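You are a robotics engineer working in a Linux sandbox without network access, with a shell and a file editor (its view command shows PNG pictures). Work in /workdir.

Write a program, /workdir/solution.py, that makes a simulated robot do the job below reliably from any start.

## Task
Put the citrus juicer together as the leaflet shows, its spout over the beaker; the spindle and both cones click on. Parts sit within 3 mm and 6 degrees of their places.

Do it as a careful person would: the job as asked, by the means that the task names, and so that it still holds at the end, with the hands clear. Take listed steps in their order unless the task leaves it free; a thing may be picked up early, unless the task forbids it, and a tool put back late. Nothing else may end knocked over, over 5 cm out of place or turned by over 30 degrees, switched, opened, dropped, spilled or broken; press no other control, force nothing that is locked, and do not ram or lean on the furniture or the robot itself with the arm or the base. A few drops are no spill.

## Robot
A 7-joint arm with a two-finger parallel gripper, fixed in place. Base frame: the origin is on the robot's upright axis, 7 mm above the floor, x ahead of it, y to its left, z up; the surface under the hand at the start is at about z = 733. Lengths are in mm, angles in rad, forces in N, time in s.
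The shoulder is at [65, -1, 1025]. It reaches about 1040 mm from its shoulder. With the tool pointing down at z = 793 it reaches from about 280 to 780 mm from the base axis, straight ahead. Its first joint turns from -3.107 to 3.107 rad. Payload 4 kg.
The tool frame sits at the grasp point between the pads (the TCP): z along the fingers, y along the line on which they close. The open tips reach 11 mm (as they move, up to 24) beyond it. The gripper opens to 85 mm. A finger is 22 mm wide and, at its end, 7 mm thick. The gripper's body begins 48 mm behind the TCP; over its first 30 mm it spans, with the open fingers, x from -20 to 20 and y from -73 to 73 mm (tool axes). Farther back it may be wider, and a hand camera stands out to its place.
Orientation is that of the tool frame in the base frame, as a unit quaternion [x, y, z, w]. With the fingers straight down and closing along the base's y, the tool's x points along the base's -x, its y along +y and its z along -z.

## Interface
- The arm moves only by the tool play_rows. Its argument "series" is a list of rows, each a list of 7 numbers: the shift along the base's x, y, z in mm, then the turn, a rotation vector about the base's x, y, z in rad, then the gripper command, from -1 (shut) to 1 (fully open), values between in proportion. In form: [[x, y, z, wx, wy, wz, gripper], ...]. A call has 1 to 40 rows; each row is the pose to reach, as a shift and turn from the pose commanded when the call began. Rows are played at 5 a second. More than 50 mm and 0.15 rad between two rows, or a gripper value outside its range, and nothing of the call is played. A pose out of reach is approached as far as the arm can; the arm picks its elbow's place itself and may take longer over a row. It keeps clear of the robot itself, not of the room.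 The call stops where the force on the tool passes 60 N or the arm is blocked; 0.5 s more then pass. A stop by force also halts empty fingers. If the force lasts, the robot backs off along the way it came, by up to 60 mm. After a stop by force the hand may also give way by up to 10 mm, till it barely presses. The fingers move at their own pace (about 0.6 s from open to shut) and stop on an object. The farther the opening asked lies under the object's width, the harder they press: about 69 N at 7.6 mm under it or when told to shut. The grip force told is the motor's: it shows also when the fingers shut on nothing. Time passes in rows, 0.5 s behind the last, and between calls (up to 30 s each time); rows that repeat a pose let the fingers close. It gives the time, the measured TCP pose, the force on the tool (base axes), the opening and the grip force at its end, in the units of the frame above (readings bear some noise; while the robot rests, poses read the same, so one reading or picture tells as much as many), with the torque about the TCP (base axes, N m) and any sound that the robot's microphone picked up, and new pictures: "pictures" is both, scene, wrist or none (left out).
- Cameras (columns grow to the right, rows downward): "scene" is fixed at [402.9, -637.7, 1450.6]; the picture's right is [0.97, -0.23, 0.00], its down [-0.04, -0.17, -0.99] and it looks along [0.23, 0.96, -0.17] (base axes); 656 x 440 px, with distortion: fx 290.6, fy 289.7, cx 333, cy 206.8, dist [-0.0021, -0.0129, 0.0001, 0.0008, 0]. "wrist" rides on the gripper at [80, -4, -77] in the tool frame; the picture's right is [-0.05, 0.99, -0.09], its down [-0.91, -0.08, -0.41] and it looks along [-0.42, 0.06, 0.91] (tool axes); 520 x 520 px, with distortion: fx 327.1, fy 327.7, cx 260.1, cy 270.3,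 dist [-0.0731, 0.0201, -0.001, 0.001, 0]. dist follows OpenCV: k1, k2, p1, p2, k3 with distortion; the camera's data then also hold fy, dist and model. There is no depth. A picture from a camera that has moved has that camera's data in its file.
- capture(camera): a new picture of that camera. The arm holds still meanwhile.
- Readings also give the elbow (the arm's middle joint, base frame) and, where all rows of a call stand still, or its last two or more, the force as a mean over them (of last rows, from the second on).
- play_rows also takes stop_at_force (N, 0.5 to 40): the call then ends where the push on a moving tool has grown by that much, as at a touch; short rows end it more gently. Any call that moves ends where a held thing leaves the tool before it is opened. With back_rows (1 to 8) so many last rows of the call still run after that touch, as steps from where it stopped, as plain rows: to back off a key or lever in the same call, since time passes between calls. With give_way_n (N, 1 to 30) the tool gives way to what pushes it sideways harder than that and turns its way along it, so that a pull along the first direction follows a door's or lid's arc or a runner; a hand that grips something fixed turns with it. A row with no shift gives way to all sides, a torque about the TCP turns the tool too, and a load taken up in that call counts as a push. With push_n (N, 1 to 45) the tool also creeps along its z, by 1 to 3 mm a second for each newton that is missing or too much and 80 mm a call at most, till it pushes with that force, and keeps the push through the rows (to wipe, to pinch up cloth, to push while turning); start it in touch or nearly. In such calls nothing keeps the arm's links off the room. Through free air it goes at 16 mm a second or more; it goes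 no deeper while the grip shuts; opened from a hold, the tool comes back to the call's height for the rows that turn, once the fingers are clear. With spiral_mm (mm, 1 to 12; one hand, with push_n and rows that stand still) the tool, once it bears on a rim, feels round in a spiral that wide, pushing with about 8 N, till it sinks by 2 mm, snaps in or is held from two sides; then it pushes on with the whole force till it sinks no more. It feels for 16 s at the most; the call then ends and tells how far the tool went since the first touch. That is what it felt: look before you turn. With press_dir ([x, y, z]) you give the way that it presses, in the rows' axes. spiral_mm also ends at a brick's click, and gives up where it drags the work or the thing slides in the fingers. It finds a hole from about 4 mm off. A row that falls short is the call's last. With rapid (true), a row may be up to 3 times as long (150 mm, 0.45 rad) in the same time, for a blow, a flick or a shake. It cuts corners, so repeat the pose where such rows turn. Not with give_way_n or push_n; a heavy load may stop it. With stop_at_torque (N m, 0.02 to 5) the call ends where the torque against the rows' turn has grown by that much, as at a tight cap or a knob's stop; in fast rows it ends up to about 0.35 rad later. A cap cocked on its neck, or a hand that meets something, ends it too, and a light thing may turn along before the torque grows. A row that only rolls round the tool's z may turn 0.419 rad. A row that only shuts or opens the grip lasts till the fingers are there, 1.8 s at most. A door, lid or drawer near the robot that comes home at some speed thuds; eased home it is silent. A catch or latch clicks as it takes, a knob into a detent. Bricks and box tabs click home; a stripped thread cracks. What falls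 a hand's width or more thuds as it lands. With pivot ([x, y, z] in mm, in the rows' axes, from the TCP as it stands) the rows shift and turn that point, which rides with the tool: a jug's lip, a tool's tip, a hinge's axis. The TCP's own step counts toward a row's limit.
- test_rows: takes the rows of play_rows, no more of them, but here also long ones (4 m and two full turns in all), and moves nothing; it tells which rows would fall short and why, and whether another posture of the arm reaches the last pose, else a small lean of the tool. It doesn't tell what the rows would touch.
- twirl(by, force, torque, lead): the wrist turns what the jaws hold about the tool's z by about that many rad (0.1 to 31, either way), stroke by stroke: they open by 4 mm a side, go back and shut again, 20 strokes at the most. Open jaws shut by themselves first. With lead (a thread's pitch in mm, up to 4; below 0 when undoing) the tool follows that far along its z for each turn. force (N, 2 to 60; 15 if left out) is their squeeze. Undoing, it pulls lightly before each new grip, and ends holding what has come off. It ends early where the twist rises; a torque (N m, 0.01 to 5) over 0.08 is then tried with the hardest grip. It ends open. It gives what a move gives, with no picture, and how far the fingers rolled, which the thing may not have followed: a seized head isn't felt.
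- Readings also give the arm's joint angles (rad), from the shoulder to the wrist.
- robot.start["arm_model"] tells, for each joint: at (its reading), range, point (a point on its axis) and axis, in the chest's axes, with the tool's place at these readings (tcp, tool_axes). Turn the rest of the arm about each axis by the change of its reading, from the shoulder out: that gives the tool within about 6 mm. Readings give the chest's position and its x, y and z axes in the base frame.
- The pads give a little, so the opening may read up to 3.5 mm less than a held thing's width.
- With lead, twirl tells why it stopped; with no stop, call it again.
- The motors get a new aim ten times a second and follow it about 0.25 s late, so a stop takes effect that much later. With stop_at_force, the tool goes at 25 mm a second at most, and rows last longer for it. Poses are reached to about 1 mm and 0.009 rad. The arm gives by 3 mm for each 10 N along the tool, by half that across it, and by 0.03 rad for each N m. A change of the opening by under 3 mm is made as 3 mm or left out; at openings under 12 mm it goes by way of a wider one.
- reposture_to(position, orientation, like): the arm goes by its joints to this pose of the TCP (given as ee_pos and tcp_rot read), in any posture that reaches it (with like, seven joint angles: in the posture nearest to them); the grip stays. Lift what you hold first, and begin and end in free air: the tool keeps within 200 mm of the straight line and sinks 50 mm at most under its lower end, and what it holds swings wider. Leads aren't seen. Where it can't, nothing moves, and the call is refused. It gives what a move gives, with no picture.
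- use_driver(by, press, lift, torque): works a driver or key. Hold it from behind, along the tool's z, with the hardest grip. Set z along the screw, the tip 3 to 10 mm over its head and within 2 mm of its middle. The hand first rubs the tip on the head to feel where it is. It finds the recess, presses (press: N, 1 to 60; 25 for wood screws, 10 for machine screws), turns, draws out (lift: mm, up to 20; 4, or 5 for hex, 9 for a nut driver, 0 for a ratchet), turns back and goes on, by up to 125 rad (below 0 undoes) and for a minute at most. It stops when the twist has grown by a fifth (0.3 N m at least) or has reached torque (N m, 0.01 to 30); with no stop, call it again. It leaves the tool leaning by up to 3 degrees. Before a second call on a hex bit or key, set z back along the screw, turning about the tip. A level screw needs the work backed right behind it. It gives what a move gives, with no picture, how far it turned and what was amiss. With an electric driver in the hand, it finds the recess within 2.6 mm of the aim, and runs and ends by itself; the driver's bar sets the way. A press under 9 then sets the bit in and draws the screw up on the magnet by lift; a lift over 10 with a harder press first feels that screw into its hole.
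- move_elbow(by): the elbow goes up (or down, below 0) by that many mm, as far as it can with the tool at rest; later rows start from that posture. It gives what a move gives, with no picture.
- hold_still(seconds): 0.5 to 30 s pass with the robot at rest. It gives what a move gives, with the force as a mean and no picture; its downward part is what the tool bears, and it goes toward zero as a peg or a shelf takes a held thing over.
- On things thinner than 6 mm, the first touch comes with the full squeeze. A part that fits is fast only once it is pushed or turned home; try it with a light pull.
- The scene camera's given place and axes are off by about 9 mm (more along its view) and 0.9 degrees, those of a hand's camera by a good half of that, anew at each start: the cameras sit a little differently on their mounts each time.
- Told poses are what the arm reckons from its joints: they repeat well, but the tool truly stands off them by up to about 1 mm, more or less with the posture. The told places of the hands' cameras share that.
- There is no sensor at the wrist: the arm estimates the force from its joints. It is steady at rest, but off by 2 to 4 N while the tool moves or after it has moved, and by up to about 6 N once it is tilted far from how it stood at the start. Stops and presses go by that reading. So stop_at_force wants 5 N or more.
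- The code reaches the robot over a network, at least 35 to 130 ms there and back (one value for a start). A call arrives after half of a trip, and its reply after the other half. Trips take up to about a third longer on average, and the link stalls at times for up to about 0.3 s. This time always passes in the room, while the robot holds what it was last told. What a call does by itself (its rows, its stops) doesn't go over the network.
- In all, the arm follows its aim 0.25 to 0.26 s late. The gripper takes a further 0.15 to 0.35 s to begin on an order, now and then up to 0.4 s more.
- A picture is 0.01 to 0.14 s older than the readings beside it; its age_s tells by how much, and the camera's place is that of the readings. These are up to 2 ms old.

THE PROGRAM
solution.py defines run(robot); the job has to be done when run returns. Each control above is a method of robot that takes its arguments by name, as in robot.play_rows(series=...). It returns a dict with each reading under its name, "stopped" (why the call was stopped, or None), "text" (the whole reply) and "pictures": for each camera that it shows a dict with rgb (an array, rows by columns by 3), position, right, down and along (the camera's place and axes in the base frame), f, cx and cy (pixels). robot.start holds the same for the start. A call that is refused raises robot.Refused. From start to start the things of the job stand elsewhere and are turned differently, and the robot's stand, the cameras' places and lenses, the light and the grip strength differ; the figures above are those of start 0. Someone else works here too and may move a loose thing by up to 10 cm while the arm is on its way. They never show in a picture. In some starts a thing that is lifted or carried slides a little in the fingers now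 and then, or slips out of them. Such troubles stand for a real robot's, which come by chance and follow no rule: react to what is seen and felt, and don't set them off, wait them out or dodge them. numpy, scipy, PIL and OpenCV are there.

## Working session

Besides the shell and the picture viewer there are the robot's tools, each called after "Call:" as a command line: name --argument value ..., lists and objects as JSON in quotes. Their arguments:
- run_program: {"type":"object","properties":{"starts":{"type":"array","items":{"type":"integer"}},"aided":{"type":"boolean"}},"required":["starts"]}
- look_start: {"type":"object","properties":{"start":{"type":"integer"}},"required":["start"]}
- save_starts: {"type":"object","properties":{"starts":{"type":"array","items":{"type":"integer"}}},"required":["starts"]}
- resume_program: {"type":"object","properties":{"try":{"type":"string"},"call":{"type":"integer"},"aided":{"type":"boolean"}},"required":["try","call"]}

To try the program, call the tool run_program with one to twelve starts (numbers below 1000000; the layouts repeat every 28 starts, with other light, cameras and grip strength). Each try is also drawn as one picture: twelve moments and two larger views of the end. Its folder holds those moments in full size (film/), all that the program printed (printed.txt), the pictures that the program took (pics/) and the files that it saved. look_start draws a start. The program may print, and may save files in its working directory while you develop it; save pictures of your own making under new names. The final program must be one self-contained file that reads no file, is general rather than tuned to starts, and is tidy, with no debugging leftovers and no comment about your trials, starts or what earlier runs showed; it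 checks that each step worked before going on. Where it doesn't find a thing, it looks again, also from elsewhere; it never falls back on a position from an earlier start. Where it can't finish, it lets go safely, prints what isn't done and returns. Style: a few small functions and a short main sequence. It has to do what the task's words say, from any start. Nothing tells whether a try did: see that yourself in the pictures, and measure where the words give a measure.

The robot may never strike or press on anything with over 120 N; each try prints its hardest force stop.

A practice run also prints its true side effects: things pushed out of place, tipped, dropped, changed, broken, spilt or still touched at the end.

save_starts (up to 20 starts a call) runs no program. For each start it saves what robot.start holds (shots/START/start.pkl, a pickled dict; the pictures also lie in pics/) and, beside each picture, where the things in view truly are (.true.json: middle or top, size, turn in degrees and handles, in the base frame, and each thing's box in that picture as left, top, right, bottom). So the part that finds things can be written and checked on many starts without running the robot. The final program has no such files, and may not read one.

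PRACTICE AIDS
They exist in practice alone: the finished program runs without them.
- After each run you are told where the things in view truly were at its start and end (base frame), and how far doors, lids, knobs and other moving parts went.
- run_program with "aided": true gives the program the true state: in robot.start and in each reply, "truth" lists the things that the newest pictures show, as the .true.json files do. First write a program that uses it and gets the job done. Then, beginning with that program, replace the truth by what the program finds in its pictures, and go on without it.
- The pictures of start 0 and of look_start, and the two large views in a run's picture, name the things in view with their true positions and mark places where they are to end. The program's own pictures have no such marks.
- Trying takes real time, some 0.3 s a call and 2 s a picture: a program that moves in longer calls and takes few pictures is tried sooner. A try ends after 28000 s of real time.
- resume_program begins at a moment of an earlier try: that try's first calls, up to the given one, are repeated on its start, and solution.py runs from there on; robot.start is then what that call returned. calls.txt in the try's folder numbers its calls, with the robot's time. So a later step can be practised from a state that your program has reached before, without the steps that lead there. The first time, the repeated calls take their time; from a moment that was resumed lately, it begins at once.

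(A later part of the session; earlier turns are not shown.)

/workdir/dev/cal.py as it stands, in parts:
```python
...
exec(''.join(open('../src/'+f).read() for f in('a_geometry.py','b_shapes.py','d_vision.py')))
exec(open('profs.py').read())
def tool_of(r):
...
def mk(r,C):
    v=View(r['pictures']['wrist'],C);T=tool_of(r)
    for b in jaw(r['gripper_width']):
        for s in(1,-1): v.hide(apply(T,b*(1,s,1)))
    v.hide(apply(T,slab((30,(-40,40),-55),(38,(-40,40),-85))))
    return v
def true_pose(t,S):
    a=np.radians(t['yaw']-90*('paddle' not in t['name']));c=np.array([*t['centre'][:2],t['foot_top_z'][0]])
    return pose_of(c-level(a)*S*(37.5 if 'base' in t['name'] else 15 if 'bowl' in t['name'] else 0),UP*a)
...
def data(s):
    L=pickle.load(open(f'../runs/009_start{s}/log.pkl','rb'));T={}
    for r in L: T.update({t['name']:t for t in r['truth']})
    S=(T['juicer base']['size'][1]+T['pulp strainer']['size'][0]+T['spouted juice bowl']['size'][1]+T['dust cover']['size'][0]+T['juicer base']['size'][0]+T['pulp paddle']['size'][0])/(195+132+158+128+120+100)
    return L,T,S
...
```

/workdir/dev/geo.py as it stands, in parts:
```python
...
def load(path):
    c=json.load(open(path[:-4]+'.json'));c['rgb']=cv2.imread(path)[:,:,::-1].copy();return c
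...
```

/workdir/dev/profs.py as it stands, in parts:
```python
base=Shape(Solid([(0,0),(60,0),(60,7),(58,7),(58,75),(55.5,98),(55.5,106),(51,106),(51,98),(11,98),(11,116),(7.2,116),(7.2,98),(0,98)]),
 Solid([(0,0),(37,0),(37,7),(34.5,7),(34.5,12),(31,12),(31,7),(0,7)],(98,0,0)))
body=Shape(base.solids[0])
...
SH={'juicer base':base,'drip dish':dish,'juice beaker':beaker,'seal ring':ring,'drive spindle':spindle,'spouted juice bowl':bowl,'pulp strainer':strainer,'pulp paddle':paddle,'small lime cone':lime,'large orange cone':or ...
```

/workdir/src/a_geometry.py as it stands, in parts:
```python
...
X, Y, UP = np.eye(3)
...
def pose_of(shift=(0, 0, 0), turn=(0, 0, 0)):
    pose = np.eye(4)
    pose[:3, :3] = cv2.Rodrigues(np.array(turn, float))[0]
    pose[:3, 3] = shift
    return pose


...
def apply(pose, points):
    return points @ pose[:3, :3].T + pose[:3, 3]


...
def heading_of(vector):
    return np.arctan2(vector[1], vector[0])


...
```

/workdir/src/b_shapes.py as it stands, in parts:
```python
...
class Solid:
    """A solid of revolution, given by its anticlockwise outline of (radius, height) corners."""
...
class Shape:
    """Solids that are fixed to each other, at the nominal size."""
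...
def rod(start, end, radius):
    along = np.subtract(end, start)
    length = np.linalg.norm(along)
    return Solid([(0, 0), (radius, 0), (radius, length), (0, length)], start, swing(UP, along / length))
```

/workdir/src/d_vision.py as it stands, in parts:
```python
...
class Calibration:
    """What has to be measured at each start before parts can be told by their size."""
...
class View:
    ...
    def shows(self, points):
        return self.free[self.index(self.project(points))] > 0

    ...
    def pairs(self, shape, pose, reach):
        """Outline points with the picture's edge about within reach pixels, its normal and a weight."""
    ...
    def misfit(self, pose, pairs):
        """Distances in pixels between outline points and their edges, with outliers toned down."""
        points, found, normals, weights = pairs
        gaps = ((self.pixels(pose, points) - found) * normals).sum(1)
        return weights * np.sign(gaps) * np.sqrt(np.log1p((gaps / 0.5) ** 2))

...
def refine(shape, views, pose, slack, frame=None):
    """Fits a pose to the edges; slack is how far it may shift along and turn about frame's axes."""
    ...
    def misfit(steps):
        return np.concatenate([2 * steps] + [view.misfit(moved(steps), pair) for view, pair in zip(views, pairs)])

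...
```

View /workdir/dev/m.png

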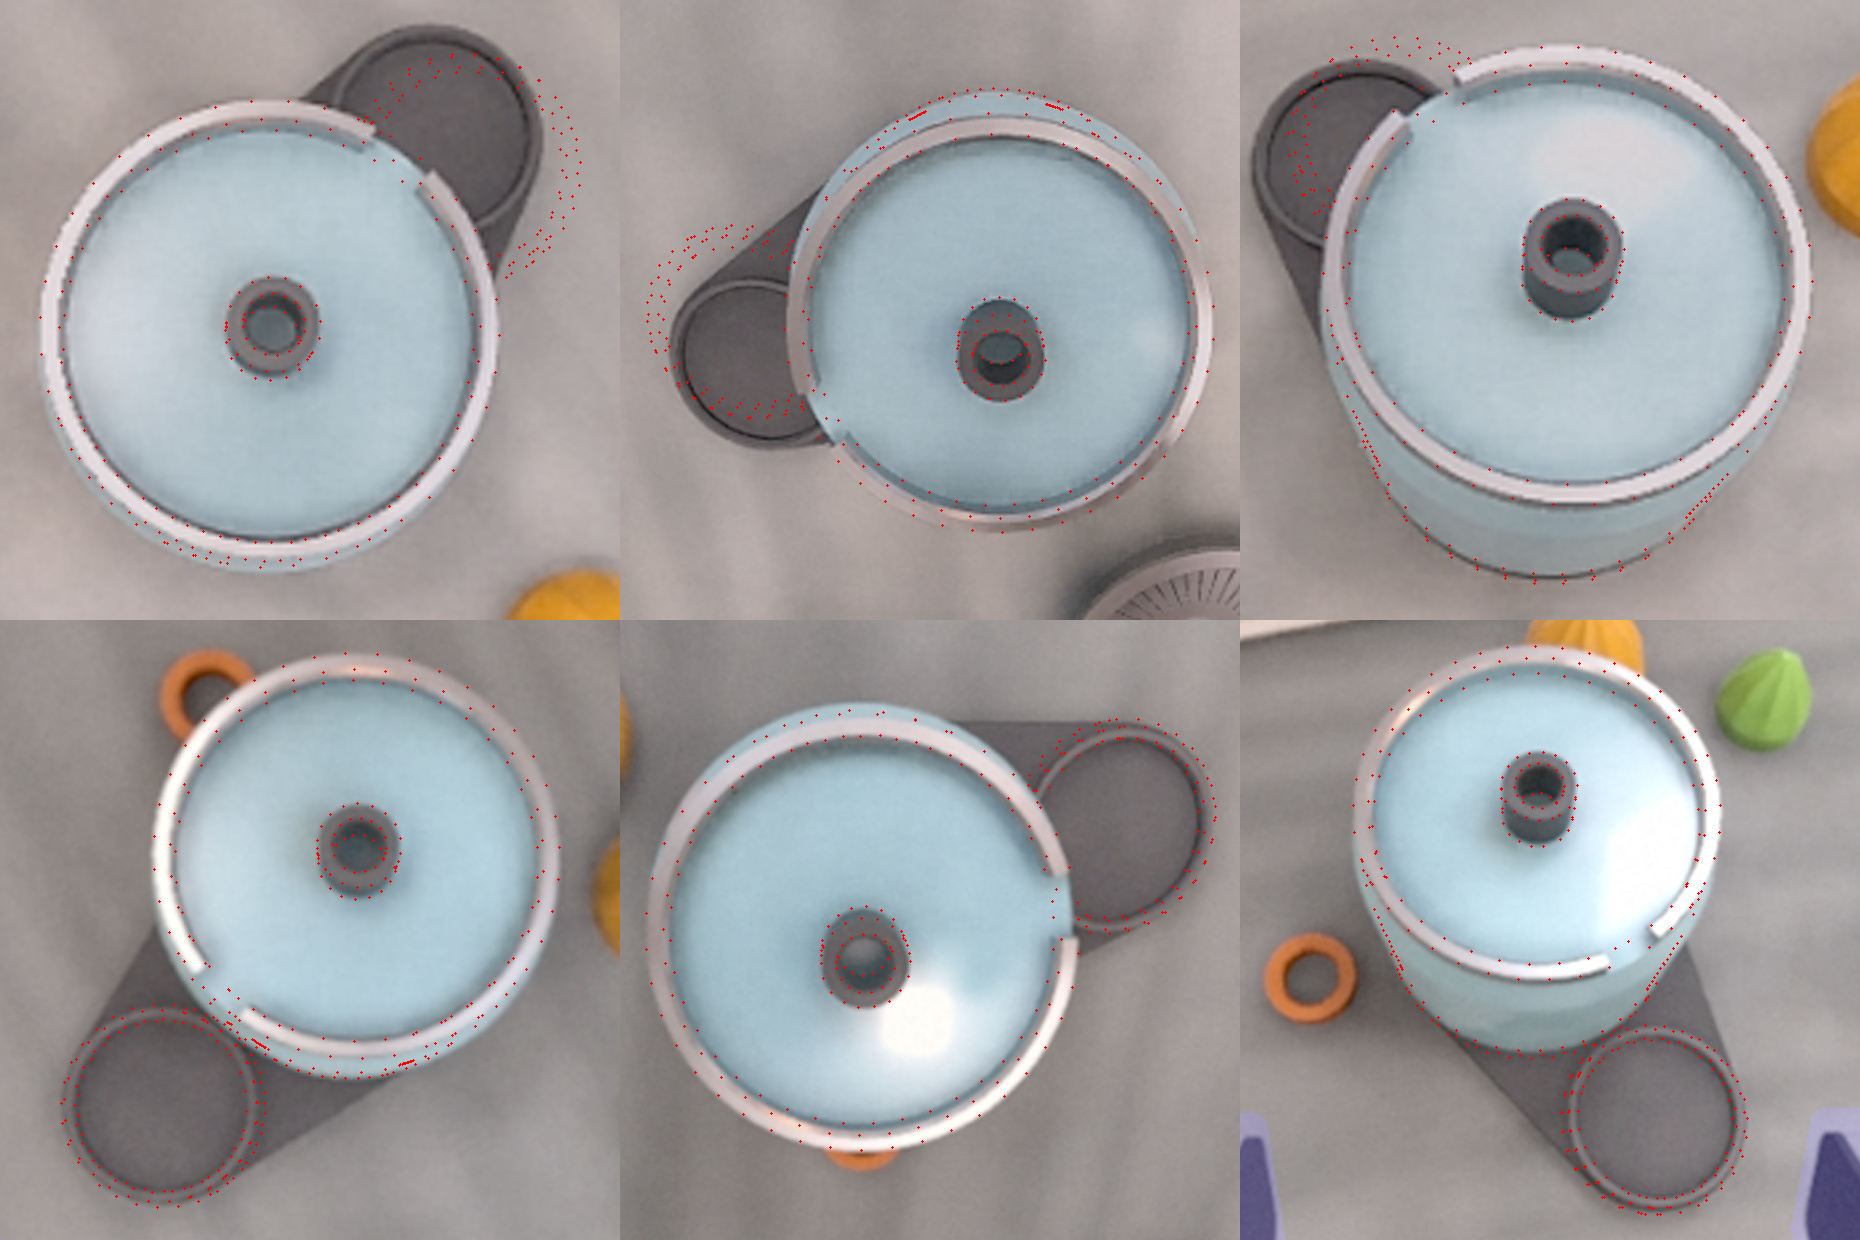

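View /workdir/dev/m2.png

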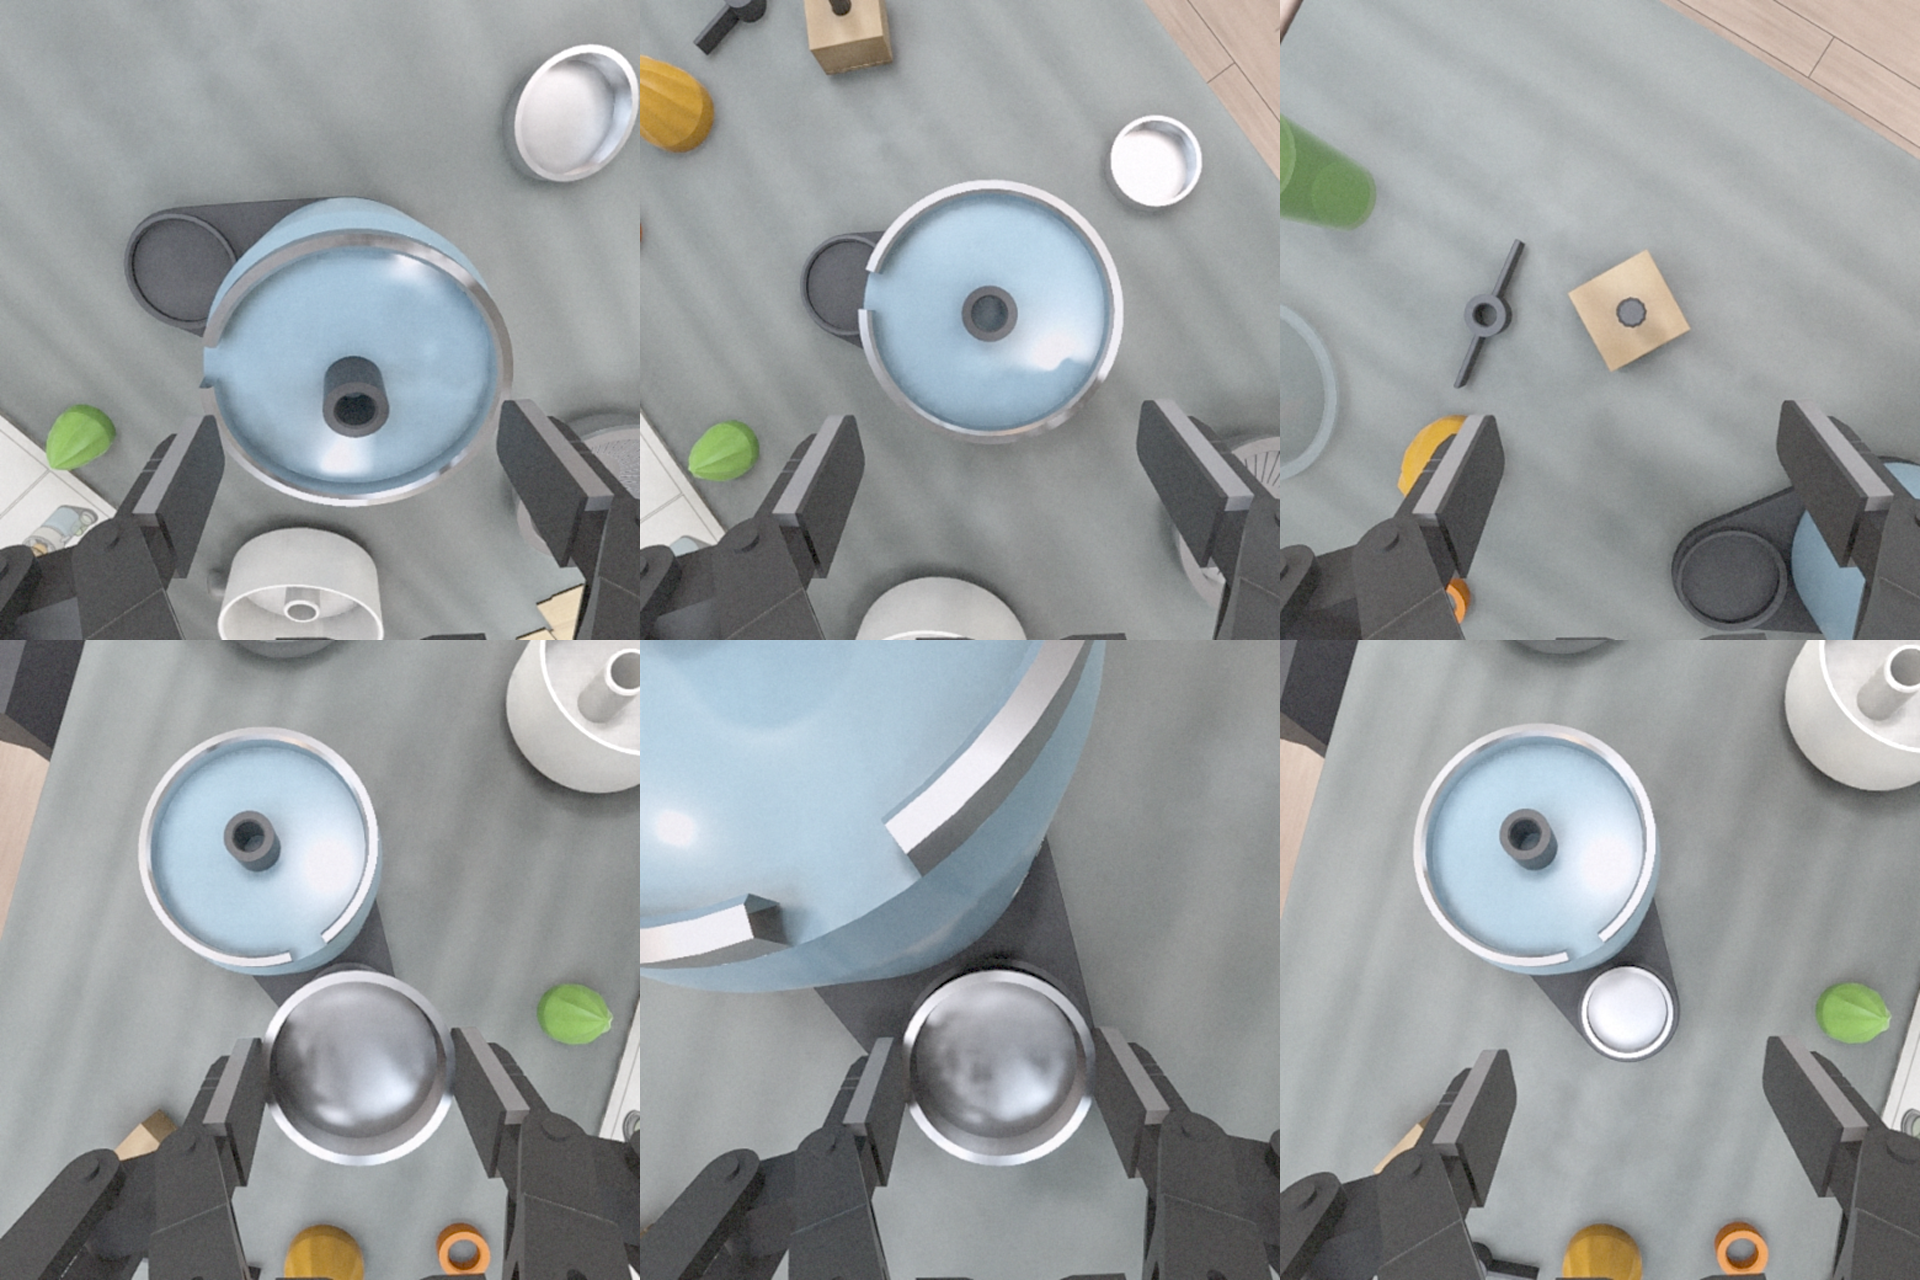

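```bash
cd /workdir/dev && python - <<'E'
s=open('profs.py').read()
s=s.replace("(58,75),(55.5,98)","(58,86),(55.5,98)").replace("(98,0,0)))","(98,0,0)),*[rod((14,58*y,7),(106,36*y,7),.01) for y in(1,-1)],*[rod((50,7*y,106),(56.1,7.8*y,106),.01) for y in(1,-1)])")
open('profs.py','w').write(s)
E
python cal.py | sed 's/np.float64//g' | grep '^ '
cat > ba.py <<'E'
from cal import *
from scipy.sparse import lil_matrix
K=pickle.load(open('cal.pkl','rb'))
x=[];pri=[]
def new(v,m,sg):
    i=len(x);x.extend(v);pri.extend(zip(m,sg));return np.arange(i,len(x))
sol={}
for n,sh in SH.items():
    for k,so in enumerate(sh.solids[:2 if 'base' in n else 1]):
        c=so.corners.ravel();sol[n,k]=new(c,c,[1.]*len(c))
tx=new([98],[98],[1]);obs=[];names={}
for s in range(100,108):
    L,T,S=data(s);C=Calibration(*K[s][:3]);V=[mk(r,C) for r in L[1:]]
    z0=np.mean([T[n]['foot_top_z'][1]-SH[n].height*S for n in SH if 'spindle' not in n]+[T['juicer base']['foot_top_z'][0]])
    ic=new([*K[s][4][:6],C.table,C.scale],[0]*6+[z0,S],[1]*6+[.05,.0002]);names[s]=ic
    for n,sh in SH.items():
        tp=true_pose(T[n],S);tp[2,3]=C.table+4*S*('spindle' in n)
        vs=[v for v in V if v.shows(apply(tp,sh.hull)).mean()>.7]
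        if not vs: continue
        p=refine(sh,vs,tp,np.array([1,1,0,0,0,.01]));q=[*p[:2,3],heading_of(p[:,0])]
        ip=new(q,[*tp[:2,3],q[2]],[1,1,.01]);names[s,n]=ip
        obs+=[[v,n,ic,ip] for v in vs]
x=np.array(x,float);pri=np.array(pri)
def setp(o,x):
    v,n,ic,ip=o[:4];c=x[ic];C=v.calibration;C.mount=pose_of(c[:3]*3,c[3:6]*.006);C.table,C.scale=c[6:]
    return pose_of((*x[ip[:2]],C.table+4*C.scale*('spindle' in n)),UP*x[ip[2]])
def res(o,x):
    p=setp(o,x);v,n=o[:2];pr,links=o[4];P=pr[0].copy()
    for k,m,W,d in links:
        rz=W@x[sol[n,k]].reshape(-1,2);P[m]=d*rz[:,:1]+UP*rz[:,1:]+(X*x[tx] if k else 0)
    return v.misfit(p,(P,)+pr[1:])
for it,reach in enumerate((1.5,1,1,.8,.8,.8)):
    cur={n:Shape(*[Solid(x[sol[n,k]].reshape(-1,2),X*x[tx]*k) if (n,k) in sol else so for k,so in enumerate(sh.solids)]) for n,sh in SH.items()}
    for o in obs:
        n=o[1];pr=o[0].pairs(cur[n],setp(o,x),reach);links=[]
        for k,so in enumerate(cur[n].solids):
            if (n,k) not in sol: continue
            P=apply(so.inverse,pr[0]);rz=np.c_[np.hypot(*P.T[:2]),P[:,2]];c=so.corners;sd=np.roll(c,-1,0)-c
            t=np.clip(((rz[:,None]-c)*sd).sum(2)/(sd**2).sum(1),0,1);d=np.linalg.norm(c+t[...,None]*sd-rz[:,None],axis=2)
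            m=np.where(d.min(1)<1e-5)[0];i=d[m].argmin(1);W=np.zeros((len(m),len(c)));W[range(len(m)),i]=1-t[m,i];W[range(len(m)),(i+1)%len(c)]+=t[m,i]
            links.append((k,m,W,P[m]*(1,1,0)/rz[m,:1]))
        o[4:]=[(pr,links)]
    for gn in range(3):
        H=np.diag(1/pri[:,1]**2);g=(x-pri[:,0])/pri[:,1]**2;tot=0
        for o in obs:
            n=o[1];idx=np.r_[o[2],o[3],sol[n,0],np.r_[sol[n,1],tx] if 'base' in n else []].astype(int);r=res(o,x);J=[]
            for i in idx:
                y=x.copy();y[i]+=1e-5;J.append((res(o,y)-r)/1e-5)
            J=np.array(J);H[np.ix_(idx,idx)]+=J@J.T;g[idx]+=J@r;tot+=r@r
        x-=np.linalg.solve(H,g)
    print(it,tot,flush=True)
for k,i in sol.items(): print(k,[tuple(c) for c in x[i].reshape(-1,2).round(1).tolist()])
print(x[tx])
for s in range(100,108):
    i=names[s];print(s,(x[i[:6]]*(3,3,3,6,6,6)).round(1),(x[i[6:]]-pri[i[6:],0]).round(4),np.mean([(x-pri[:,0])[names[s,n][:2]] for n in SH if (s,n) in names],0).round(1))
pickle.dump({s:x[names[s]] for s in range(100,108)},open('ba.pkl','wb'))
E
time python ba.py
```

```text
    9 [-0.7 -0.4 -2.1] -0.1 1.0114 [ 0.8  4.8 -6.9 -0.6  2.1 -2.1] 49.3
    8 [-0.9 -0.6 -1.2] -0.3 1.0057 [-3.6 -2.7 -0.   0.6  2.7  1.1] 41.8
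    9 [ 0.6 -0.2 -1.3] -0.4 1.0065 [-2.3 -0.7 -3.4  3.8  2.3  1.6] 45.6
    7 [ 0.8 -0.1 -1.6] -0.5 1.0054 [ 1.1 -0.6  5.6  4.2 -2.5 -4.9] 35.1
    9 [ 0.7 -0.4 -3. ] -2.4 1.0165 [-2.2 -8.4  3.4 -3.5  4.7  5.2] 44.4
    7 [-0.1 -0.4 -1.6] 0.4 1.008 [-1.8 -1.7 -4.4  3.5 -2.4 -3.4] 34.3
    7 [ 0.1  0.2 -1.2] 0.4 1.0017 [-0.9  2.1  4.6  0.5 -6.1 -2.7] 33.0
    8 [ 0.5 -0.  -1.1] -0.6 1.0054 [-0.2  0.9  4.9 -0.9  7.6 11.2] 38.1
0 60720.12243991122
1 45023.73345311432
2 41932.23274239201
3 37560.917945055815
4 36895.10630683634
5 36348.66169140501
('juicer base', 0) [(0.0, 0.0), (56.2, -4.8), (59.2, 8.3), (59.9, 13.3), (60.0, 81.8), (55.5, 107.4), (55.5, 106.2), (51.8, 105.9), (51.3, 96.0), (10.8, 98.1), (11.0, 115.8), (7.0, 115.3), (7.2, 96.5), (0.0, 98.0)]
('juicer base', 1) [(0.0, 0.0), (37.1, 1.4), (37.1, 5.6), (36.9, 6.0), (34.6, 11.7), (32.0, 11.1), (34.2, 0.4), (0.0, 7.0)]
('drip dish', 0) [(0.0, 0.0), (28.9, -1.3), (30.2, 16.1), (29.9, 15.2), (27.1, 3.6), (0.0, 4.0)]
('juice beaker', 0) [(0.0, 0.0), (23.6, 0.3), (26.9, 65.9), (26.9, 66.4), (23.6, 0.3), (0.0, 4.0)]
('seal ring', 0) [(14.0, -1.6), (17.3, -0.8), (18.0, 10.1), (11.8, 9.0)]
('drive spindle', 0) [(0.0, 0.0), (5.9, -1.8), (6.0, 80.5), (0.0, 82.0)]
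('spouted juice bowl', 0) [(12.3, 10.9), (46.0, 10.0), (46.0, 0.0), (50.0, 0.0), (50.0, 10.0), (64.0, 12.7), (64.3, 57.9), (60.5, 57.0), (61.3, 13.9), (14.3, 14.0), (15.1, 41.4), (11.5, 41.9)]
('pulp strainer', 0) [(15.6, 3.4), (59.1, -0.1), (66.1, 25.6), (66.0, 25.5), (66.2, 26.0), (57.4, 25.8), (56.5, 2.8), (15.6, 3.4)]
('pulp paddle', 0) [(7.3, -0.1), (13.0, 0.4), (13.0, 13.9), (6.9, 13.3)]
('small lime cone', 0) [(0.0, 0.0), (20.7, -0.5), (20.9, 9.9), (17.6, 19.4), (11.8, 30.6), (6.4, 37.9), (1.9, 41.9), (0.0, 42.0)]
('large orange cone', 0) [(0.0, 0.0), (28.6, -0.6), (28.9, 12.6), (22.9, 30.2), (17.0, 41.0), (8.1, 51.6), (2.5, 56.0), (0.0, 56.0)]
('dust cover', 0) [(0.0, 0.0), (63.9, 9.0), (55.3, 8.8), (63.9, 9.0), (63.9, 9.0), (55.3, 8.8), (52.0, 47.8), (44.1, 59.0), (33.5, 66.7), (10.5, 66.8), (11.5, 84.3), (0.0, 86.0)]
[98.00894765]
100 [ 0.9  5.  -7.5 -0.2  1.9 -1. ] [-0.0488  0.0021] [-0.6  0.1]
101 [-3.6 -3.4  0.7 -1.9  2.6  0.1] [ 0.0177 -0.0011] [-0.6 -0.5]
102 [-2.3 -1.2 -2.8  2.3  2.6  0.9] [-2.011e-01 -1.000e-04] [ 0.4 -0.2]
103 [ 0.9 -0.1  5.4  5.8 -1.8 -5.9] [-0.0458 -0.0002] [ 0.7 -0.2]
104 [-1.9 -8.4  3.6 -3.1  3.5  3.5] [-0.1893  0.0002] [-0.1 -0.4]
105 [-1.3 -2.  -4.9  2.3 -3.8 -3.5] [0.0817 0.0005] [-0.4  0.1]
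106 [-1.   2.9  3.4  2.1 -5.9 -1.7] [0.2943 0.0003] [-0.5  0.3]
107 [-0.2  1.3  4.5  0.3  7.4 11.2] [-0.173   0.0004] [-0.  -0.4]
real	0m55.252s
user	1m10.160s
sys	0m0.619s
```

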